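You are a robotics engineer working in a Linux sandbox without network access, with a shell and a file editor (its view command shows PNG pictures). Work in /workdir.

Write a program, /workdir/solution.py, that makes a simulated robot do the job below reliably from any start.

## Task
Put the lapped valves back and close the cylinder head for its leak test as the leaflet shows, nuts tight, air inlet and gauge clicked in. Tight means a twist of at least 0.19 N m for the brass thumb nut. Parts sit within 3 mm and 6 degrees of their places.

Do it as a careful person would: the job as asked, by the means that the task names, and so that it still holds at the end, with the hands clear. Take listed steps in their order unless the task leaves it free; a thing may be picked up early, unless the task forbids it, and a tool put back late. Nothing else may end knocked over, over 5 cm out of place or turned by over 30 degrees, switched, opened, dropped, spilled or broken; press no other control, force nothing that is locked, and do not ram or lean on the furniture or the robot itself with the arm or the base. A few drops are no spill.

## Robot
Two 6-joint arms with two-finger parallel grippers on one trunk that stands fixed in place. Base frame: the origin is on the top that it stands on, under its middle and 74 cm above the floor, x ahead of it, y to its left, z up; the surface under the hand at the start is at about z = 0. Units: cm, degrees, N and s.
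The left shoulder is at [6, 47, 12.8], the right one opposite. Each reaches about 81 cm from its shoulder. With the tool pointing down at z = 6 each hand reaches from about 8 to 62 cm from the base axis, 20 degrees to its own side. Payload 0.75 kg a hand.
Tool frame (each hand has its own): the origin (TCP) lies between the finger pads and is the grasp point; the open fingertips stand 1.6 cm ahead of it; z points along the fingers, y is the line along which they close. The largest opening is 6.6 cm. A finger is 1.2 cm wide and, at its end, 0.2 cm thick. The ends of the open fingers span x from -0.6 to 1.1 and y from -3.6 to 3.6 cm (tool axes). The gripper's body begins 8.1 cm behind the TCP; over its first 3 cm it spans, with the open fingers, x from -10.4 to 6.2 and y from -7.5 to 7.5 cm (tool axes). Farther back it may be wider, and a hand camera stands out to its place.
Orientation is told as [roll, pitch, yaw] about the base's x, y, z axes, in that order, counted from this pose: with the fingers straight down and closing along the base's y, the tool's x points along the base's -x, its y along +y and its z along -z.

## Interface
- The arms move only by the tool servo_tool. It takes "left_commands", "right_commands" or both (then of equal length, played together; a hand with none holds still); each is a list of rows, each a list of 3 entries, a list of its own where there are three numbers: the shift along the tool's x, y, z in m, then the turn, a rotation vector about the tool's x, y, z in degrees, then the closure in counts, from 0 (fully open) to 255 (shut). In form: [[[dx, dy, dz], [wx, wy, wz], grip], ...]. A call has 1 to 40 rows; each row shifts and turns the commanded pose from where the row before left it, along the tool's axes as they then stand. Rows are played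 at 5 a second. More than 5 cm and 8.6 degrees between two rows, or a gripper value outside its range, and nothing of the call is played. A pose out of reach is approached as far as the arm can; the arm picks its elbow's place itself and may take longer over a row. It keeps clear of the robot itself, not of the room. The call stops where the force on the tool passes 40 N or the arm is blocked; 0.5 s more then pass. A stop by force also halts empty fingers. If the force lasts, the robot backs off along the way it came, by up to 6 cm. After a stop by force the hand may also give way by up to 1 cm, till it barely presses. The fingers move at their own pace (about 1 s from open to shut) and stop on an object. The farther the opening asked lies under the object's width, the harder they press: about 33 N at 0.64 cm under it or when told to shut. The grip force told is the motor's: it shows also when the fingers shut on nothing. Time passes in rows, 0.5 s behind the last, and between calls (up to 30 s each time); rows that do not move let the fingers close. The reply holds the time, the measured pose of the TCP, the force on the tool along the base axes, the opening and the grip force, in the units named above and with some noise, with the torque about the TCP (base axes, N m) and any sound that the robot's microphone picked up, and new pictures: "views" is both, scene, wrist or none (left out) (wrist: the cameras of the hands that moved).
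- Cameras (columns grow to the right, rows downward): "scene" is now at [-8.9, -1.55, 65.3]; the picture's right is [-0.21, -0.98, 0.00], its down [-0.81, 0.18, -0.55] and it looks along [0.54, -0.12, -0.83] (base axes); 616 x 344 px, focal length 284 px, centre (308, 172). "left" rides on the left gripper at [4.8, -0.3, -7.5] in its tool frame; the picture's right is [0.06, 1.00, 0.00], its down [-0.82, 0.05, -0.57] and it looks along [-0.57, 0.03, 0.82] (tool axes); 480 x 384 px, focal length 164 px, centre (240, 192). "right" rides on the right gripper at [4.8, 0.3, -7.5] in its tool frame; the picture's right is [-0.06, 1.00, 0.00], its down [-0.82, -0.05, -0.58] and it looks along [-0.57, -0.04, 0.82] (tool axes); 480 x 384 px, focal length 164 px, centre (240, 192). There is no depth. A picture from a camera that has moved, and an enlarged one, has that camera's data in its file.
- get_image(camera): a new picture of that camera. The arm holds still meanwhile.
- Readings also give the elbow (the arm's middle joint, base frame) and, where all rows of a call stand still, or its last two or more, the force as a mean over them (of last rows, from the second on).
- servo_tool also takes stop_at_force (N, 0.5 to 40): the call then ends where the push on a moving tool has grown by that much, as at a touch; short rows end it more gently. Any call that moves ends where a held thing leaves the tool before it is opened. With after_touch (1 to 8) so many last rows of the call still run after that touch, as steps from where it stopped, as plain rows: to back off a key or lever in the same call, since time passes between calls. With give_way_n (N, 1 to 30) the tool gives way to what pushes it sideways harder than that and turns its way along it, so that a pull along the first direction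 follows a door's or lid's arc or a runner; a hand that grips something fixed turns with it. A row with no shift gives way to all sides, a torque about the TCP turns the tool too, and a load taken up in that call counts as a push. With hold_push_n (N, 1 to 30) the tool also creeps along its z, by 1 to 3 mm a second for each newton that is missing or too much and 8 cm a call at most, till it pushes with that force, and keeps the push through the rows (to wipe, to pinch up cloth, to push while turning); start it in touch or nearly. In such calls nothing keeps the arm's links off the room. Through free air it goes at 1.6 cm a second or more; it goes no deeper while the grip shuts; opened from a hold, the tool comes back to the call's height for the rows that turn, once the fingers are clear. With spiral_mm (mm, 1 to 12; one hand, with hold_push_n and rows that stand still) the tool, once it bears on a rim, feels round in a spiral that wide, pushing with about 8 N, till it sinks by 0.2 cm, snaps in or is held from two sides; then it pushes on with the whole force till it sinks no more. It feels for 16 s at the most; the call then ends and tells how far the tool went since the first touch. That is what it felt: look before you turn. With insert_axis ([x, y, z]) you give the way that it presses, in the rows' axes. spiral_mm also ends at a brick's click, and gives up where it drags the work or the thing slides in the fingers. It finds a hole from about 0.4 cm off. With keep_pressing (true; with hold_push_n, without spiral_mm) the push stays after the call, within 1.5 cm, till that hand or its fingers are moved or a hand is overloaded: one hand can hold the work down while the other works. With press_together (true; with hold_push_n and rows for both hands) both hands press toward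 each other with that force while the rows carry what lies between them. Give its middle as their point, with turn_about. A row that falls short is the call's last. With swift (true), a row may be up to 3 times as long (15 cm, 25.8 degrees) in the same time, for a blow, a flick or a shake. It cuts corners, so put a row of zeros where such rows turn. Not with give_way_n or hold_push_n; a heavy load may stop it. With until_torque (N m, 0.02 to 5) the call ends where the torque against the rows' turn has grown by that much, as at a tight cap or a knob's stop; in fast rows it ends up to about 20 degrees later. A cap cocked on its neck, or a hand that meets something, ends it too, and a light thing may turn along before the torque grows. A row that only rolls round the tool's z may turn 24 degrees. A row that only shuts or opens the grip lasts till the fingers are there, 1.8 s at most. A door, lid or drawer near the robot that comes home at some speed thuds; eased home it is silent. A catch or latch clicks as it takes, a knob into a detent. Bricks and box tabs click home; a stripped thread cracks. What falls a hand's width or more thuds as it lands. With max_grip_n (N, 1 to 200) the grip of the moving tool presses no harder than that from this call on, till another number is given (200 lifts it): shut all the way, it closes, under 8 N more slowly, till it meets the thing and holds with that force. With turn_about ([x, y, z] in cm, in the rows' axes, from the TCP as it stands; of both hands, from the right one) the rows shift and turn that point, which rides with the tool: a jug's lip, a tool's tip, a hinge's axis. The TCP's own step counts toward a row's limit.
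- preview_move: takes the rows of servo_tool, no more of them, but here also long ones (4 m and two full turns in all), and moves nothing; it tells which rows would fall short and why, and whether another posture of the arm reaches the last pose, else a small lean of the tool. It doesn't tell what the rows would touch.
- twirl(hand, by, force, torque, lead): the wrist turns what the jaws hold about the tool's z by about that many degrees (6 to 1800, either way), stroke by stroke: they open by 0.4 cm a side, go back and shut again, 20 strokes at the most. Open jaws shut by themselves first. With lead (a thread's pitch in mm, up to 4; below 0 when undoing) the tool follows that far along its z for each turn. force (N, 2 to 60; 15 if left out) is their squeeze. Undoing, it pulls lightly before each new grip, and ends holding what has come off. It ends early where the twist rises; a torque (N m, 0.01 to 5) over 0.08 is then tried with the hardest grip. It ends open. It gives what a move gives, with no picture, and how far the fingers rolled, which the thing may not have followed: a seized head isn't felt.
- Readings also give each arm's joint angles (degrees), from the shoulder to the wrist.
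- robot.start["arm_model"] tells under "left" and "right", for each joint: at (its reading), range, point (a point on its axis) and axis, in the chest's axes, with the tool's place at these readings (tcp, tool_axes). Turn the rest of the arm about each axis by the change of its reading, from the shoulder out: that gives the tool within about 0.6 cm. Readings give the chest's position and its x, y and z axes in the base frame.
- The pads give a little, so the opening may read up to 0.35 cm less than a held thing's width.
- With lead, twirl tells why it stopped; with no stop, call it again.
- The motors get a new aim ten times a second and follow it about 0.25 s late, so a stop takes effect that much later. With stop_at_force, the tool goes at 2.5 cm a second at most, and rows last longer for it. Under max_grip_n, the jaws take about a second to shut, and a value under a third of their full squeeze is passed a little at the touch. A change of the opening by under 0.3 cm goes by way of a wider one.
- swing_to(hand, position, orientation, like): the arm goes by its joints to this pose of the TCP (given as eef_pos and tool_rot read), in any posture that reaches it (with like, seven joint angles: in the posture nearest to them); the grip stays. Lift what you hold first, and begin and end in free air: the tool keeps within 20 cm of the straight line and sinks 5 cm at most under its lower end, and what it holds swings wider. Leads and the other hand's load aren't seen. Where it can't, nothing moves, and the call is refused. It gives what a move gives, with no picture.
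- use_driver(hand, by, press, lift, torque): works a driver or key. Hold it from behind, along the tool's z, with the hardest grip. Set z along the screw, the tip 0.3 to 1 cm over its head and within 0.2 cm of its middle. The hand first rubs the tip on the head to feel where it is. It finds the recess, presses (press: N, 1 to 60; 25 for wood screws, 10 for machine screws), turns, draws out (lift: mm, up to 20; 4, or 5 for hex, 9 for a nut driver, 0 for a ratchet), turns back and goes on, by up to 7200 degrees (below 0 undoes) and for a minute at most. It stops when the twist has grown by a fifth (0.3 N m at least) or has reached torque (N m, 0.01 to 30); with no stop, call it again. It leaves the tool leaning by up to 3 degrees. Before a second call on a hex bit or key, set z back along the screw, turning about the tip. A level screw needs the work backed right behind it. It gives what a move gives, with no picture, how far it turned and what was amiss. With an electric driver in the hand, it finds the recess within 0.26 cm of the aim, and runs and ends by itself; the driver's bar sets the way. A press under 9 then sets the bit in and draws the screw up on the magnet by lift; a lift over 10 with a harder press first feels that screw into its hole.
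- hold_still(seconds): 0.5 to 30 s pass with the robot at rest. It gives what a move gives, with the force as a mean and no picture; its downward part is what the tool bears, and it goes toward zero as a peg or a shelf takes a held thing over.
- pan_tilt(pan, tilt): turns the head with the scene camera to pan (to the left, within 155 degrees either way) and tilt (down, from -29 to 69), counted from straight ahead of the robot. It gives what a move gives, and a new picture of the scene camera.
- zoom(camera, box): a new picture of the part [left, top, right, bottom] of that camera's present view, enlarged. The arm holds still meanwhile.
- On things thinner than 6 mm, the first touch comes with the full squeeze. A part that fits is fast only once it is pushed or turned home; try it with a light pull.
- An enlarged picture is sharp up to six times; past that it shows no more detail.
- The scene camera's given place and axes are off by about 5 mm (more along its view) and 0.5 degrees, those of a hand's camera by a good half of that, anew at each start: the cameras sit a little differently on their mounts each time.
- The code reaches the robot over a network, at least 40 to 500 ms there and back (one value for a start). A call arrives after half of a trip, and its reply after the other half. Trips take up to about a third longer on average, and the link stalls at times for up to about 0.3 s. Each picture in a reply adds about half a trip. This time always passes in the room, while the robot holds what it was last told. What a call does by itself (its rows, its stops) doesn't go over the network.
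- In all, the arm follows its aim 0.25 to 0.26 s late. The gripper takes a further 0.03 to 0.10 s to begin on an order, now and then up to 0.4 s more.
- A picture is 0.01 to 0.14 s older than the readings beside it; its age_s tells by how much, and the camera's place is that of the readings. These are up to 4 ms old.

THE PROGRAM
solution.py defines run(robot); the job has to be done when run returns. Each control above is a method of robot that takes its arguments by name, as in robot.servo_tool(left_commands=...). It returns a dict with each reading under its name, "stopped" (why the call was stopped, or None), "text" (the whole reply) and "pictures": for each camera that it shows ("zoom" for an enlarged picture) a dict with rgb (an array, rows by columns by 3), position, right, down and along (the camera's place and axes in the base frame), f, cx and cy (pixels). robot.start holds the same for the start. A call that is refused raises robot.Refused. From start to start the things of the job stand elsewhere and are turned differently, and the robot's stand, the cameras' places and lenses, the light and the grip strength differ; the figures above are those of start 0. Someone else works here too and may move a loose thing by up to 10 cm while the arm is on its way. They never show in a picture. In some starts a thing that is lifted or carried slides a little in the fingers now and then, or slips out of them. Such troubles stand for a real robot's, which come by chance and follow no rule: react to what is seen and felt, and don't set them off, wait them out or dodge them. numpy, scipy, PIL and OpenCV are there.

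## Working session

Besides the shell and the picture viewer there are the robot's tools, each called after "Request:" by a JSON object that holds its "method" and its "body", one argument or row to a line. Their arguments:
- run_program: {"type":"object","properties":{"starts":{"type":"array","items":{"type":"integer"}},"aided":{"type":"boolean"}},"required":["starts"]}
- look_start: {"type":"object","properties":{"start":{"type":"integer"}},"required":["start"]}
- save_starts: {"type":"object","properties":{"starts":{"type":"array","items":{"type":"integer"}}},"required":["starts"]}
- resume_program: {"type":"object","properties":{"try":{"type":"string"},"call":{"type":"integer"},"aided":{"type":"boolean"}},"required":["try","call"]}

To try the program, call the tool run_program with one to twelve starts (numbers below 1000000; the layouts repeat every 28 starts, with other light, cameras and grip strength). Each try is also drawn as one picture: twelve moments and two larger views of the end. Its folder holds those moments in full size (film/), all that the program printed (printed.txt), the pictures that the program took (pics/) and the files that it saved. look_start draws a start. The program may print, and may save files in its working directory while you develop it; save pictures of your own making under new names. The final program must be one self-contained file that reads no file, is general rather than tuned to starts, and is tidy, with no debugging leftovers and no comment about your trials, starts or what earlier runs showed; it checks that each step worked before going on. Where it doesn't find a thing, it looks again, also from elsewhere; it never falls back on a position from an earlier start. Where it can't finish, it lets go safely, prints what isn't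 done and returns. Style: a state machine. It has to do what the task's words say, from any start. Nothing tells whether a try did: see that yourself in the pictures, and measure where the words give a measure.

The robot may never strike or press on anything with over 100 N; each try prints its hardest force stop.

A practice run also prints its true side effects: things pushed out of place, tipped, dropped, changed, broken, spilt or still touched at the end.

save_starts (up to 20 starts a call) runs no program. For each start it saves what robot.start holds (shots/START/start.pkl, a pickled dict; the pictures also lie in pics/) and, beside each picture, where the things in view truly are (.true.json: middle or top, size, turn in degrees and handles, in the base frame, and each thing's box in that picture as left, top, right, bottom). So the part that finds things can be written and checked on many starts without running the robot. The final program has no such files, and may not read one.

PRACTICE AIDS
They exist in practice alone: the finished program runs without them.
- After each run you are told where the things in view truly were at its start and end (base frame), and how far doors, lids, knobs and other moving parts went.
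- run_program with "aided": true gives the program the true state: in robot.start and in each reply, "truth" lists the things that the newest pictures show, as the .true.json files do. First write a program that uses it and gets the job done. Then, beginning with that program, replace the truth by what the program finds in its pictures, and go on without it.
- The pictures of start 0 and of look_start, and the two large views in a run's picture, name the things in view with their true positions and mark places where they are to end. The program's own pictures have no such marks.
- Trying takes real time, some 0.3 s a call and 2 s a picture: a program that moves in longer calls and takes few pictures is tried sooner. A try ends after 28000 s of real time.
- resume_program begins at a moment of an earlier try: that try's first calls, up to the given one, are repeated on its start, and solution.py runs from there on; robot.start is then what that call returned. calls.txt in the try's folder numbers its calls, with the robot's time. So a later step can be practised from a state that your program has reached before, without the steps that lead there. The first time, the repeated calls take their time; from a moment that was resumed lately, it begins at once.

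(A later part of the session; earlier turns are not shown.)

```bash
cd /workdir; ls; wc -l src/*.py dev/*.py
```

```text
__pycache__
dev
pics
runs
shots
solution.py
src
start0
v
   88 src/10_geometry.py
  202 src/20_arm.py
  164 src/30_edges.py
  170 src/35_shapes.py
   60 src/40_models.py
   47 src/45_gripper.py
   70 src/50_kinds.py
   88 src/55_bench.py
  126 src/60_sight.py
   96 src/80_plan.py
   29 dev/arm0.py
   24 dev/base0.py
   28 dev/e1.py
   38 dev/e2.py
   13 dev/e3.py
   10 dev/e4.py
   57 dev/headfit.py
   21 dev/kin0.py
   57 dev/lib.py
   44 dev/logv.py
   18 dev/m1.py
   23 dev/m2.py
   27 dev/m3.py
   22 dev/m4.py
   18 dev/m5.py
   13 dev/m6.py
   16 dev/m7.py
   25 dev/m8.py
   14 dev/mont.py
   10 dev/p1.py
   22 dev/rec.py
    7 dev/truth.py
    9 dev/tt.py
 1656 total
```

```bash
cd /workdir; cat src/10_geometry.py src/20_arm.py
```

```text
import itertools

import cv2
import numpy as np
from scipy.optimize import least_squares
from scipy.spatial.transform import Rotation

# --------------------------------------------------------------------------------------------
# Geometry. Lengths are in cm, angles in degrees; a pose is a 4 x 4 matrix.
# --------------------------------------------------------------------------------------------

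EX, EY, EZ = np.eye(3)
TOOL_DOWN = np.diag([-1.0, 1.0, -1.0])


def unit(v):
    v = np.asarray(v, float)
    return v / np.maximum(np.linalg.norm(v, axis=-1, keepdims=True), 1e-12)


def turn(vector):
    """Rotation matrix of a rotation vector."""
    return cv2.Rodrigues(np.radians(np.asarray(vector, float)))[0]


def turn_of(matrix):
    """Rotation vector of a rotation matrix."""
    return Rotation.from_matrix(matrix[:3, :3]).as_rotvec(degrees=True)


def turn_between(a, b):
    """Smallest rotation that takes direction a to direction b."""
    axis = np.cross(unit(a), unit(b))
    if np.linalg.norm(axis) < 1e-9:
        axis = np.cross(a, EX if abs(unit(a)[0]) < 0.9 else EY)
    return turn(unit(axis) * angle_between(a, b))


def angle_between(a, b):
    return float(np.degrees(np.arccos(np.clip(unit(a) @ unit(b), -1, 1))))


def wrap(angle):
    return (angle + 180.0) % 360.0 - 180.0


def heading(v):
    return float(np.degrees(np.arctan2(v[1], v[0])))


def level(angle):
    """Level direction with this heading."""
    return np.array([np.cos(np.radians(angle)), np.sin(np.radians(angle)), 0.0])


def pose(position=(0, 0, 0), rotation=None):
    result = np.eye(4)
    result[:3, 3] = position
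    if rotation is not None:
        result[:3, :3] = rotation
    return result


def inverse(a):
    return pose(-a[:3, :3].T @ a[:3, 3], a[:3, :3].T)


def apply(a, points):
    return np.asarray(points, float) @ a[:3, :3].T + a[:3, 3]


def shifted(a, shift):
    return pose(shift) @ a


def nudged(a, step):
    """The pose moved by step[:3] and turned by step[3:], both along its own axes."""
    return a @ pose(step[:3], turn(step[3:]))


def difference(a, b):
    """The step that nudges pose a into pose b."""
    d = inverse(a) @ b
    return np.r_[d[:3, 3], turn_of(d)]


def flat(x, y, z, yaw):
    return pose([x, y, z], turn(EZ * yaw))
# --------------------------------------------------------------------------------------------
# The arms
# --------------------------------------------------------------------------------------------

SHOULDERS = {"left": np.array([6.0, 47.0, 12.8]), "right": np.array([6.0, -47.0, 12.8])}
MOUNTS = {"left": pose([4.752, -0.277, -7.449], turn([-28.081, -26.451, 83.616])),
          "right": pose([4.745, 0.293, -7.526], turn([-26.878, -28.518, 90.198]))}
UPPER_ARM, FOREARM, WRIST_TO_TCP = np.array([6.0, 0.0, 30.0]), 30.0, 19.974
JOINT_RANGE = np.array([[-170, -100, 14, -170, 12, -170], [170, 66, 172, 170, 122, 170]], float)
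FULL_GAP = 6.6


def forward(side, q):
    """Tool pose for the six joint angles."""
    upper = turn(EZ * q[0]) @ turn(EY * q[1])
    fore = upper @ turn(EY * q[2])
    tool = fore @ turn(EZ * q[3]) @ turn(EY * q[4]) @ turn(EZ * q[5])
    return pose(SHOULDERS[side] + upper @ UPPER_ARM + fore[:, 2] * FOREARM + tool[:, 2] * WRIST_TO_TCP, tool)


def backward(side, tool):
    """Joint angles for a tool pose; a wrist out of reach gives the stretched arm."""
    wrist = tool[:3, 3] - tool[:3, 2] * WRIST_TO_TCP - SHOULDERS[side]
    out, upper = np.hypot(wrist[0], wrist[1]), np.linalg.norm(UPPER_ARM)
    bend = np.arccos(np.clip((wrist @ wrist - upper ** 2 - FOREARM ** 2) / (2 * upper * FOREARM), -1, 1))
    lean = np.arctan2(out, wrist[2]) - np.arctan2(FOREARM * np.sin(bend), upper + FOREARM * np.cos(bend))
    crook = np.arctan2(UPPER_ARM[0], UPPER_ARM[2])
    q = np.degrees([np.arctan2(wrist[1], wrist[0]), lean - crook, bend + crook])
    m = (turn(EZ * q[0]) @ turn(EY * (q[1] + q[2]))).T @ tool[:3, :3]
    return np.r_[q, np.degrees([np.arctan2(m[1, 2], m[0, 2]), np.arccos(np.clip(m[2, 2], -1, 1)),
                                np.arctan2(m[2, 1], -m[2, 0])])]


def joint_margin(q):
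    """Degrees left to the nearest limit; below 0 the pose is out of reach."""
    return float(min((q - JOINT_RANGE[0]).min(), (JOINT_RANGE[1] - q).min()))


def read_pose(reply, side):
    rotation = Rotation.from_euler("xyz", reply[side + "_tool_rot"], degrees=True).as_matrix()
    return pose(reply[side + "_eef_pos"], rotation @ TOOL_DOWN)


class Hand:
    """One arm. Poses are true ones: the readings are corrected by what calibration has found.

    Each joint sticks till its command leads by a certain lag. The lag's middle and half width
    are learnt from every move and added to the commands.
    """

    def __init__(self, robot, side):
        self.robot, self.side = robot, side
        self.errors = np.zeros(19)
        self.grip = 0
        self.reply = robot.start
        self.q = backward(side, read_pose(robot.start, side))
        self.command = self.q.copy()
        self.lag = np.array([[0.0, -0.7, -0.45, 0.0, 0.0, 0.0], [0.2, 0.6, 0.45, 0.3, 0.25, 0.3]]).T
        self.lag_doubt = np.array([np.diag([0.3, 0.5]) ** 2 * w ** 2 for w in self.lag[:, 1]])
        self.way = np.zeros(6)

    def true_joints(self, q, errors=None):
        errors = self.errors if errors is None else errors
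        upper, fore = np.sin(np.radians([q[1] + 11.3, q[1] + q[2]]))
        tool = np.sin(np.radians(q[1] + q[2] + q[4]))
        sag = np.array([0, errors[6] * upper + errors[7] * fore, errors[8] * fore, 0, errors[9] * tool, 0])
        return q + errors[:6] + sag

    def links(self, q):
        """Points along the upper arm and the forearm."""
        q = self.true_joints(q)
        upper = turn(EZ * q[0]) @ turn(EY * q[1])
        shoulder = SHOULDERS[self.side] + self.errors[16:]
        elbow = shoulder + upper @ UPPER_ARM
        wrist = elbow + upper @ turn(EY * q[2])[:, 2] * FOREARM
        return np.vstack([np.linspace(shoulder, elbow, 9)[3:], np.linspace(elbow, wrist, 12)])

    def joints_for(self, tool):
        wanted = backward(self.side, shifted(tool, -self.errors[16:]))
        q = wanted
        for _ in range(3):
            q = q + wanted - self.true_joints(q)
        return q

    def mount(self, errors=None):
        return nudged(MOUNTS[self.side], (self.errors if errors is None else errors)[10:16])

    def picture_joints(self, picture):
        return backward(self.side, camera_pose(picture) @ inverse(MOUNTS[self.side]))

    def tool_at(self, q, errors=None):
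        errors = self.errors if errors is None else errors
        return shifted(forward(self.side, self.true_joints(q, errors)), errors[16:])

    @property
    def tool(self):
        return self.tool_at(self.q)

    @property
    def gap(self):
        return self.reply[self.side + "_finger_gap"]

    @property
    def force(self):
        return np.array(self.reply[self.side + "_force"])

    def note(self, reply, learn=True):
        q = backward(self.side, read_pose(reply, self.side))
        moved = q - self.q
        self.reply, self.q = reply, q
        if not learn:
            return
        for j in range(6):
            self.lag_doubt[j, 0, 0] += (0.01 * np.abs(moved[1:3]).sum() * self.lag[j, 1]) ** 2 + 1e-4
            if moved[j] * self.way[j] > 0.12:
                h = np.array([1.0, self.way[j]])
                gain = self.lag_doubt[j] @ h / (h @ self.lag_doubt[j] @ h + 0.1 ** 2)
                self.lag[j] += gain * (self.command[j] - q[j] - h @ self.lag[j])
                self.lag_doubt[j] -= np.outer(gain, h @ self.lag_doubt[j])

    def lose_track(self):
        """After a call that moved the command by itself, take it to lie where the arm rests."""
        self.command = self.q + self.lag[:, 0]
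        self.lag_doubt[:, 0, 0] += self.lag[:, 1] ** 2

    def play(self, commands, learn=True, **options):
        """Send joint commands as rows. Returns whether all of them were played."""
        rows, reached = [], []
        for q in commands:
            start = reached[-1] if reached else self.command
            step = difference(forward(self.side, start), forward(self.side, q))
            parts = int(max(np.linalg.norm(step[:3]) / 4.5, np.linalg.norm(step[3:]) / 7.8)) + 1
            for k in range(1, parts + 1):
                here = start + (q - start) * k / parts
                step = difference(forward(self.side, reached[-1] if reached else start), forward(self.side, here))
                rows.append([(step[:3] / 100).tolist(), step[3:].tolist(), int(self.grip)])
                reached.append(here)
        for first in range(0, len(rows), 40):
            reply = self.robot.servo_tool(**{self.side + "_commands": rows[first:first + 40]}, **options)
            self.command = reached[first:first + 40][-1]
            self.note(reply, learn and not reply["stopped"])
            if reply["stopped"]:
                self.lose_track()
                return False
        return True

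    def follow(self, path, **options):
        """Follow joint angles, leading each joint by its lag in the way that it has to go."""
        commands, before, lead = [], self.q, self.command - self.q
        self.way = np.zeros(6)
        for q in path:
            going = np.abs(q - before) > 0.05
            self.way = np.where(going, np.sign(q - before), self.way)
            lead = np.where(going, self.lag[:, 0] + self.way * self.lag[:, 1], lead)
            before = np.where(going, q, before)
            commands.append(before + lead)
        return self.play(commands, **options)

    def line(self, target, speed=2.5, **options):
        """Move straight to a pose, by so many cm a row."""
        start = self.tool
        step = difference(start, target)
        count = int(max(np.linalg.norm(step[:3]) / speed, np.linalg.norm(step[3:]) / (2.5 * speed))) + 1
        return self.follow([self.joints_for(nudged(start, step * k / count)) for k in range(1, count + 1)], **options)

    def slopes(self, point):
        """How far a point of the tool goes for a degree of each joint."""
        here = apply(self.tool, point)
        return np.array([apply(self.tool_at(self.q + 0.1 * step), point) - here for step in np.eye(6)]).T / 0.1

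    def inch(self, change, **options):
        """Turn some joints a little; the others are left to stick where they are."""
        way = np.sign(change)
        fresh = self.q + change + self.lag[:, 0] + 0.85 * way * self.lag[:, 1]
        onward = self.command + change
        command = np.where(way == 0, self.command, np.where(way == self.way, onward, fresh))
        self.way = np.where(way == 0, self.way, way)
        return self.play([command], **options)

    def trim(self, point, goal, within, axes=(0, 1), tries=10):
        """Bring a point of the tool to a goal along these base axes, with one joint for each.

        The joints move in jerks of about a millimetre, so it may take several tries.
        """
        axes = list(axes)
        for _ in range(tries):
            error = (goal - apply(self.tool, point))[axes]
            if np.linalg.norm(error) <= within:
                break
            slopes = self.slopes(point)[axes]
            choices = [[0, 4], [0, 2], [0, 1]] if len(axes) == 2 else [[0, 1, 4], [0, 1, 2]]
            joints = next((c for c in choices if np.linalg.svd(slopes[:, c])[1][-1] > 0.17), choices[-1])
            change = np.zeros(6)
            change[joints] = np.linalg.lstsq(slopes[:, joints], error, rcond=0.05)[0]
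            change *= np.abs(change) * np.linalg.norm(slopes, axis=0) > 0.55 * within
            if not self.inch(change):
                break
        return float(np.linalg.norm((goal - apply(self.tool, point))[axes]))

    def set_gap(self, gap, **options):
        self.grip = int(np.clip(round(255 * (1 - gap / FULL_GAP) + 2), 0, 255)) if gap < FULL_GAP else 0
        return self.play([self.command], learn=False, **options)
```

```bash
cd /workdir; cat src/30_edges.py src/35_shapes.py src/40_models.py
```

```text
# --------------------------------------------------------------------------------------------
# Pictures, and the fitting of a shape's edges to them
# --------------------------------------------------------------------------------------------


class View:
    """A picture with its camera's pose in the frame in which things are to be measured."""

    BINS = 8

    def __init__(self, picture, camera=None):
        self.rgb = picture["rgb"]
        self.f = picture["f"]
        self.centre = np.array([picture["cx"], picture["cy"]]) - 0.5
        self.size = np.array(self.rgb.shape[1::-1])
        self.camera = camera_pose(picture) if camera is None else camera
        self.lab = cv2.cvtColor(self.rgb.astype(np.float32) / 255, cv2.COLOR_RGB2Lab)
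        smooth = cv2.GaussianBlur(self.lab, (0, 0), 1.0)
        self.dx = cv2.Scharr(smooth, -1, 1, 0, scale=1 / 32)
        self.dy = cv2.Scharr(smooth, -1, 0, 1, scale=1 / 32)
        energy = np.sqrt((self.dx ** 2 + self.dy ** 2).sum(-1))
        self.grain = max(float(np.percentile(energy, 30)), 0.1)
        self.hidden = np.zeros(self.rgb.shape[:2], np.uint8)
        self.hidden[[0, 1, -2, -1]] = self.hidden[:, [0, 1, -2, -1]] = 1
        self.responses = {}

    @property
    def eye(self):
        return self.camera[:3, 3]

    def project(self, points):
        local = (np.asarray(points, float) - self.eye) @ self.camera[:3, :3]
        return self.f * local[..., :2] / np.maximum(local[..., 2:], 0.1) + self.centre

    def rays(self, pixels):
        local = (np.asarray(pixels, float) - self.centre) / self.f
        return unit(np.concatenate([local, np.ones_like(local[..., :1])], -1) @ self.camera[:3, :3].T)

    def on_plane(self, pixels, z):
        rays = self.rays(pixels)
        return self.eye + rays * (z - self.eye[2]) / np.minimum(rays[..., 2:], -0.05)

    def scale_at(self, point):
        """Pixels per cm."""
        return self.f / max((point - self.eye) @ self.camera[:3, 2], 1.0)

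    def hide(self, points, margin=3):
        """Leave out what lies behind the convex body with these corners."""
        hull = cv2.convexHull(np.round(self.project(points)).clip(-20000, 20000).astype(np.int32))
        cv2.fillConvexPoly(self.hidden, hull, 1)
        cv2.polylines(self.hidden, [hull], True, 1, 2 * int(margin) + 1)

    def lookup(self, image, pixels):
        at = np.clip(np.rint(pixels), 0, self.size - 1).astype(int)
        return image[at[..., 1], at[..., 0]]

    def shows(self, pixels):
        return self.lookup(self.hidden, pixels) == 0

    def response(self, slack):
        """For each direction and pixel, how well an edge within slack pixels has that normal."""
        slack = int(round(slack))
        if slack not in self.responses:
            xx, yy, xy = (self.dx ** 2).sum(-1), (self.dy ** 2).sum(-1), (self.dx * self.dy).sum(-1)
            strength = (xx + yy) / (xx + yy + (4 * self.grain) ** 2) * (self.hidden == 0)
            normal = 0.5 * np.arctan2(2 * xy, xx - yy)
            disc = cv2.getStructuringElement(cv2.MORPH_ELLIPSE, (2 * slack + 1, 2 * slack + 1))
            layers = [cv2.dilate((strength * np.cos(normal - np.pi * k / self.BINS) ** 16).astype(np.float32), disc)
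                      for k in range(self.BINS)]
            layers = [layer - cv2.blur(layer, (8 * slack + 17,) * 2) for layer in layers]
            self.responses[slack] = np.stack(layers, -1) * (self.hidden == 0)[..., None]
        return self.responses[slack]

    def find_edges(self, pixels, normals, signs, reach):
        """Offset of the likeliest edge along each normal, and its weight from 0 to 1."""
        steps = np.arange(-np.ceil(reach) - 1, np.ceil(reach) + 1.1, dtype=np.float32)
        at = (pixels[:, None] + steps[None, :, None] * normals[:, None]).astype(np.float32)
        dx, dy = (cv2.remap(d, at[..., 0], at[..., 1], cv2.INTER_LINEAR) for d in (self.dx, self.dy))
        across = dx * normals[:, None, :1] + dy * normals[:, None, 1:]
        power = (across ** 2).sum(-1)
        height = np.sqrt(power)
        quality = (power / ((dx ** 2 + dy ** 2).sum(-1) + 1e-9)) ** 4 * power / (power + (4 * self.grain) ** 2)
        quality *= (across[..., 0] * signs[:, None] >= 0) * self.shows(at)
        peak = (height[:, 1:-1] >= height[:, :-2]) & (height[:, 1:-1] > height[:, 2:])
        merit = (quality * height ** 0.3 * np.exp(-(steps / reach) ** 2))[:, 1:-1] * peak
        row, best = np.arange(len(pixels)), merit.argmax(1) + 1
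        before, top, after = height[row, best - 1], height[row, best], height[row, best + 1]
        fraction = np.clip(0.5 * (after - before) / np.maximum(2 * top - before - after, 1e-6), -0.5, 0.5)
        return steps[best] + fraction, quality[row, best] * (merit.max(1) > 0)


def camera_pose(picture):
    axes = np.array([picture["right"], picture["down"], picture["along"]]).T
    return pose(picture["position"], Rotation.from_matrix(axes).as_matrix())


def outline(shape, placed, view):
    """The edges of a placed shape that the view can show: points, pixels, normals and signs."""
    points, tangents, signs = shape.edges(apply(inverse(placed), view.eye))
    world = apply(placed, points)
    pixels = view.project(world)
    along = view.project(apply(placed, points + 0.01 * tangents)) - pixels
    keep = view.shows(pixels) & (np.linalg.norm(along, axis=1) > 1e-3 * view.scale_at(placed[:3, 3]))
    normals = unit(along[keep]) @ [[0.0, 1.0], [-1.0, 0.0]]
    return points[keep], pixels[keep], normals, signs[keep]


def edge_terms(shape, placed, view, reach):
    """Offsets of the picture's edges, their weights, and how a nudge of the shape moves them."""
    points, pixels, normals, signs = outline(shape, placed, view)
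    if len(points) == 0:
        return np.zeros(0), np.zeros(0), np.zeros((0, 6))
    offsets, weights = view.find_edges(pixels, normals, signs, reach)
    to_camera = inverse(view.camera) @ placed
    local = apply(to_camera, points)
    depth = np.maximum(local[:, 2:], 0.1)
    slope = np.hstack([normals, -(normals * local[:, :2]).sum(1, keepdims=True) / depth]) * view.f / depth
    slope = slope @ to_camera[:3, :3]
    return offsets, weights, np.hstack([slope, np.radians(np.cross(points, slope))])


def fit(shape, guess, views, spread, reaches=(8, 6, 4, 3, 2.5, 2, 2), expected=None):
    """Move the shape till its edges lie on those of the pictures.

    spread is how far off the expected pose (by default the guess) may be, in each of the six
    directions of a nudge. Returns the pose and the share of edges that were found on it.
    """
    expected = guess if expected is None else expected
    stiffness = np.diag(1 / np.asarray(spread, float) ** 2)
    placed, share = guess, 0.0
    for reach in reaches:
        terms = [edge_terms(shape, placed, view, reach) for view in views]
        offsets, weights, slopes = (np.concatenate(part) for part in zip(*terms))
        if len(offsets) < 12:
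            return placed, 0.0
        pull, step = stiffness @ difference(placed, expected), np.zeros(6)
        for width in (0.6 * reach, 0.4 * reach, 0.3 * reach):
            misfit = offsets - slopes @ step
            trust = weights / (1 + (misfit / width) ** 2) ** 2 / (1 + width ** 2)
            step = np.linalg.solve(slopes.T @ (trust[:, None] * slopes) + stiffness, slopes.T @ (trust * offsets) + pull)
        placed = nudged(placed, step)
        share = float(np.mean(weights * np.exp(-((offsets - slopes @ step) / 1.5) ** 2)))
    return placed, share


def sweep(shape, placed, view, radius, slack, count=1):
    """Slide the shape's outline over the picture; the best matches as (score, pose)."""
    _, pixels, normals, _ = outline(shape, placed, view)
    if len(pixels) < 12:
        return []
    pixels, normals = pixels[::len(pixels) // 160 + 1], normals[::len(normals) // 160 + 1]
    bins = np.rint(np.arctan2(normals[:, 1], normals[:, 0]) * View.BINS / np.pi).astype(int) % View.BINS
    radius, stride = int(radius), max(int(slack), 1)
    response = np.pad(view.response(slack), ((radius, radius), (radius, radius), (0, 0)))
    span = 2 * radius + 1
    scores = sum(response[y:y + span:stride, x:x + span:stride, k]
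                 for (x, y), k in zip(np.rint(pixels).astype(int), bins)) / len(pixels)
    middle, found = pixels.mean(0), []
    for _ in range(count):
        y, x = np.unravel_index(scores.argmax(), scores.shape)
        swing = turn_between(view.rays(middle), view.rays(middle + np.array([x, y]) * stride - radius))
        found.append((float(scores[y, x]), pose(view.eye, swing) @ shifted(placed, -view.eye)))
        scores[max(y - 2, 0):y + 3, max(x - 2, 0):x + 3] = -1
    return found
# --------------------------------------------------------------------------------------------
# Shapes. edges(eye) gives points, tangents and signs (1: darker on the tangent's left, 0: either)
# of what an eye can see; blocks(points, eye) tells which points the shape hides from it.
# --------------------------------------------------------------------------------------------


def ring(centre, radius, sign=0, pitch=0.2):
    count = max(int(2 * np.pi * radius / pitch), 12)
    angles = (np.arange(count) + 0.5) * 2 * np.pi / count
    out = np.c_[np.cos(angles), np.sin(angles), np.zeros(count)]
    return np.asarray(centre) + radius * out, np.cross(EZ, out), np.full(count, sign)


def stroke(a, b, sign=0, pitch=0.2, trim=0.0, count=None):
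    a, b = np.asarray(a, float), np.asarray(b, float)
    way = unit(b - a)
    a, b = a + trim * way, b - trim * way
    count = count or max(int(np.linalg.norm(b - a) / pitch + 0.5), 1)
    return a + (b - a) * (np.arange(count)[:, None] + 0.5) / count, np.tile(way, (count, 1)), np.full(count, sign)


def joined(pieces):
    return tuple(np.concatenate(column) for column in zip(*pieces))


def chosen(piece, keep):
    return tuple(column[keep] for column in piece)


class Lathe:
    """A turned body: (radius, height) up its z axis, and the rims that show as (radius, height[, sign])."""

    def __init__(self, profile, rims, pitch=0.15):
        self.radii, self.heights = np.array(profile, float).T
        self.rims = joined([ring([0, 0, z], r, *sign, pitch=pitch) for r, z, *sign in rims])
        self.pitch = pitch

    def radius(self, z):
        return np.interp(z, self.heights, self.radii, left=-1, right=-1)

    def flanks(self, eye):
        out, pieces = max(np.hypot(eye[0], eye[1]), 1e-6), []
        for r0, z0, r1, z1 in zip(self.radii, self.heights, self.radii[1:], self.heights[1:]):
            if z1 - z0 < 0.12:
                continue
            cosine = (r0 + (r1 - r0) / (z1 - z0) * (eye[2] - z0)) / out
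            for side in (1, -1) if abs(cosine) < 0.95 else ():
                way = level(heading(eye) + side * np.degrees(np.arccos(cosine)))
                pieces.append(stroke(way * r0 + EZ * z0, way * r1 + EZ * z1, count=int((z1 - z0) / self.pitch) + 1))
        return pieces

    def edges(self, eye):
        piece = joined([self.rims] + self.flanks(eye))
        return chosen(piece, ~self.blocks(piece[0], eye))

    def blocks(self, points, eye, skin=0.025):
        way = eye - points
        levels = np.r_[self.heights[:-1] + skin, self.heights[1:] - skin]
        nearest = -(points[:, :2] * way[:, :2]).sum(1) / np.maximum((way[:, :2] ** 2).sum(1), 1e-9)
        rise = np.where(np.abs(way[:, 2:]) < 1e-6, 1e-6, way[:, 2:])
        t = np.c_[(levels - points[:, 2:]) / rise, nearest]
        at = points[:, None] + t[..., None] * way[:, None]
        radius = np.minimum(self.radius(at[..., 2] - 0.9 * skin), self.radius(at[..., 2] + 0.9 * skin))
        return ((np.hypot(at[..., 0], at[..., 1]) < radius - skin) & (t > 0) & (t < 1)).any(1)

    def distance(self, points):
        """Distance of points from the body, below 0 inside."""
        r, z = np.hypot(points[:, 0], points[:, 1])[:, None], points[:, 2:]
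        wide = np.maximum(self.radii[:-1], self.radii[1:])[np.diff(self.heights) > 0.02]
        low, high = (h[np.diff(self.heights) > 0.02] for h in (self.heights[:-1], self.heights[1:]))
        return corner_distance(r - wide, np.maximum(low - z, z - high)).min(1)

    def hulls(self):
        """Corners of convex bodies that together make up this one."""
        angles = np.arange(12) * np.pi / 6
        hoops = [np.c_[r * np.cos(angles), r * np.sin(angles), np.full(12, z)] for r, z in zip(self.radii, self.heights)]
        return [np.vstack(pair) for pair in zip(hoops, hoops[1:])]


def corner_distance(a, b):
    """Distance from the region where both distances are below 0."""
    return np.hypot(np.maximum(a, 0), np.maximum(b, 0)) + np.minimum(np.maximum(a, b), 0)


class Slab:
    """A convex outline (counterclockwise) between two heights, with round holes (x, y, radius)."""

    def __init__(self, corners, low, high, holes=(), trim=0.0, pitch=0.3, hole_sign=0):
        self.corners, self.low, self.high, self.holes = np.array(corners, float), low, high, holes
        ends = np.roll(self.corners, -1, 0)
        self.outward = unit(ends - self.corners) @ [[0.0, -1.0], [1.0, 0.0]]
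        self.limits = (self.outward * self.corners).sum(1)
        self.top, self.bottom = (
            joined([stroke([*a, z], [*b, z], pitch=pitch, trim=trim) for a, b in zip(self.corners, ends)])
            for z in (high, low))
        self.top = joined([self.top] + [ring([x, y, high], r, hole_sign, 0.7 * pitch) for x, y, r in holes])

    def edges(self, eye):
        points, tangents, _ = self.bottom
        way = unit(eye - points)
        walls = (np.cross(tangents, EZ) * way).sum(1) * (self.high - self.low)
        return joined([self.top, chosen(self.bottom, walls > 0.12)])

    def across(self, points):
        distance = (points[..., :2] @ self.outward.T - self.limits).max(-1)
        for x, y, r in self.holes:
            distance = np.maximum(distance, r - np.hypot(points[..., 0] - x, points[..., 1] - y))
        return distance

    def blocks(self, points, eye, skin=0.025):
        way = eye - points
        rise = np.where(np.abs(way[:, 2:]) < 1e-6, 1e-6, way[:, 2:])
        t = (np.linspace(self.low + skin, self.high, 2 + int(self.high - self.low)) - points[:, 2:]) / rise
        return ((self.across(points[:, None] + t[..., None] * way[:, None]) < -skin) & (t > 1e-4) & (t < 1)).any(1)

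    def distance(self, points):
        return corner_distance(self.across(points), np.maximum(self.low - points[:, 2], points[:, 2] - self.high))

    def hulls(self):
        return [np.vstack([np.c_[self.corners, np.full(len(self.corners), z)] for z in (self.low, self.high)])]


def box(x0, x1, y0, y1, low, high, **options):
    return Slab([[x0, y0], [x1, y0], [x1, y1], [x0, y1]], low, high, **options)


class Lines:
    """Edges that hide nothing."""

    def __init__(self, pieces):
        self.piece = joined(pieces)

    def edges(self, eye):
        return self.piece

    def blocks(self, points, eye):
        return np.zeros(len(points), bool)

    def distance(self, points):
        return np.full(len(points), np.inf)

    def hulls(self):
        return []


class Group:
    """Shapes, each with its pose, that hide one another. The screens hide but show no edges."""

    def __init__(self, members, screens=()):
        self.members = [m if isinstance(m, tuple) else (m, pose()) for m in members]
        self.bodies = self.members + [m if isinstance(m, tuple) else (m, pose()) for m in screens]
        self.into = [inverse(placed) for _, placed in self.bodies]

    def edges(self, eye):
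        pieces = []
        for (shape, placed), into in zip(self.members, self.into):
            points, tangents, signs = shape.edges(apply(into, eye))
            pieces.append((apply(placed, points), tangents @ placed[:3, :3].T, signs))
        piece = joined(pieces)
        return chosen(piece, ~self.blocks(piece[0], eye))

    def blocks(self, points, eye):
        return np.any([shape.blocks(apply(into, points), apply(into, eye))
                       for (shape, _), into in zip(self.bodies, self.into)], 0)

    def distance(self, points):
        return np.min([shape.distance(apply(into, points)) for (shape, _), into in zip(self.bodies, self.into)], 0)

    def hulls(self):
        return [apply(placed, hull) for shape, placed in self.bodies for hull in shape.hulls()]
# --------------------------------------------------------------------------------------------
# The cylinder head. Its frame: the origin on the deck in the middle of the chamber, y toward
# the chain tunnel.
# --------------------------------------------------------------------------------------------

DECK_HEIGHT = 10.25
DOWEL_STUDS = [(-2.7, -2.9), (3.3, 3.3)]
PLAIN_STUDS = [(-2.7, 3.5), (3.3, -2.6)]
STUDS = DOWEL_STUDS + PLAIN_STUDS
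STUD_TOP = 2.6
STUD = Lathe([(0.386, 0), (0.386, STUD_TOP - 0.09), (0.297, STUD_TOP)], [(0.297, STUD_TOP)], pitch=0.25)
DECK = Lines(
    [ring([0, 0, 0], 2.738, 1, 0.25), ring([3.992, 7.799, 0], 0.309, 1)]
    + [ring([x, y, 0], 0.698) for x, y in DOWEL_STUDS] + [ring([x, y, 0], 0.466) for x, y in PLAIN_STUDS]
    + [stroke([*a, 0], [*b, 0], 1, 0.25, 0.45) for a, b in [
        ((-4.685, 5.119), (4.277, 5.119)), ((4.277, 5.119), (4.277, 6.681)),
        ((4.277, 6.681), (-4.685, 6.681)), ((-4.685, 6.681), (-4.685, 5.119))]]
    + [stroke([*a, 0], [*b, 0], 0, 0.3) for a, b in [
        ((5.246, 7.335), (4.641, -2.249)), ((-3.947, -2.836), (-4.293, 3.13)), ((-4.792, 7.452), (1.565, 7.787)),
        ((-5.612, 4.89), (-5.612, 6.553)), ((0, -3.518), (-2.054, -4.213)), ((1.076, -3.466), (2.543, -3.945))]])
HEAD = Group([DECK] + [(STUD, pose([x, y, 0])) for x, y in STUDS])
CASTING = Group([box(-5.8, 5.4, -4.4, 8.3, -DECK_HEIGHT, 0), box(-6.0, 6.0, -6.4, 9.3, -DECK_HEIGHT, -1.4),
                 box(-7.5, 7.5, -7.5, 10.7, -DECK_HEIGHT, -9.0), box(-8.4, 9.4, 1.4, 3.1, -3.1, -1.9),
                 box(0, 8.8, -2.9, -2.0, -2.9, -2.0), box(-8.4, 0, -2.9, -1.9, -5.9, -5.0)])

# --------------------------------------------------------------------------------------------
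# The parts. The origin of each is in the middle of its foot, with z up as it sits when fitted;
# seal and plate have the head's x and y.
# --------------------------------------------------------------------------------------------


def valve_shape(r):
    profile = [(0.245, 0), (0.245, 5.5), (0.31, 5.9), (0.44, 6.2), (r - 0.2, 6.44), (r, 6.65), (r, 6.8)]
    return Lathe(profile, [(0.22, 0), (0.245, 5.0), (r - 0.2, 6.44), (r, 6.65), (r, 6.8)], 0.12)


LARGE_VALVE, SMALL_VALVE = valve_shape(1.245), valve_shape(1.045)
DOWEL = Lathe([(0.595, 0), (0.595, 2)], [(0.595, 0), (0.595, 2), (0.44, 2, 1), (0.44, 0, -1)], 0.1)
NUT = Lathe([(0.85, 0), (0.85, 1.7), (1.2, 1.7), (1.2, 3.1), (1.11, 3.2)], [(0.85, 0), (1.2, 1.7), (1.11, 3.2)])
INLET = Lathe([(0.445, 0), (0.445, 1.15), (0.695, 1.15), (0.695, 3.1), (0.37, 3.1), (0.37, 4.3)],
              [(0.445, 0), (0.695, 1.15), (0.695, 3.1), (0.37, 3.1), (0.37, 4.3)], 0.1)
GAUGE = Lathe([(0.45, 0), (0.45, 1.15), (0.62, 1.15), (0.62, 2.9), (2.1, 2.9), (2.1, 4.86), (1.875, 5)],
              [(0.45, 0), (0.62, 1.15), (2.1, 2.9), (2.1, 4.86), (1.875, 5, -1)])
COVER_OUTLINE = [(-4.1, -4.2), (4.6, -4.2), (4.6, 4.7), (1.2, 6.6), (-0.8, 6.6), (-4.1, 4.7)]
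PORTS = [(0.2, -1.7), (0.2, 1.7)]
SEAL = Slab(COVER_OUTLINE, 0, 0.3, [(x, y, 0.645) for x, y in DOWEL_STUDS] + [(x, y, 0.455) for x, y in PLAIN_STUDS]
            + [(0, 0, 2.67)], trim=0.6)
PLATE = Group([Slab(COVER_OUTLINE, 0, 1.2, [(x, y, 0.66) for x, y in DOWEL_STUDS]
                    + [(x, y, 0.48) for x, y in PLAIN_STUDS], trim=0.6),
               box(-0.88, 1.29, -2.79, 2.79, 1.2, 2.8, holes=[(x, y, 0.58) for x, y in PORTS], trim=0.3)])

PEG = Lathe([(0.34, 0), (0.34, 0.65)], [(0.3, 0.65)], 0.3)
NUT_BOARD = Group([box(-6.8, 2.8, -7.1, 7.1, 0, 0.8, pitch=0.5),
                   box(2.8, 6.8, -7.1, 7.1, 0, 1.7, holes=[(4.8, 1.6, 0.5), (4.8, -4.4, 0.5)], pitch=0.5)]
                  + [(PEG, pose([x, y, 0.8])) for x, y in [(-4.6, -5.1), (-4.6, 0), (-4.6, 5.1), (0.4, 5.1)]])
VALVE_BLOCK = Group([box(-4.35, 0.75, -6, 6, 0, 0.8, pitch=0.5),
                     box(0.75, 4.35, -6, 6, 0, 3.2, holes=[(2.55, 3, 0.3), (2.55, -3, 0.3)], pitch=0.5)]
                    + [(PEG, pose([-2.25, y, 0.8])) for y in (-3, 3)])
SEAL_REST = Group([box(-5, 5, y - 0.4, y + 0.4, 0, 1.2) for y in (-3.6, 3.6)]
                  + [box(x - 0.4, x + 0.4, -3.2, 3.2, 0, 0.5) for x in (-4.6, 4.6)])
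```

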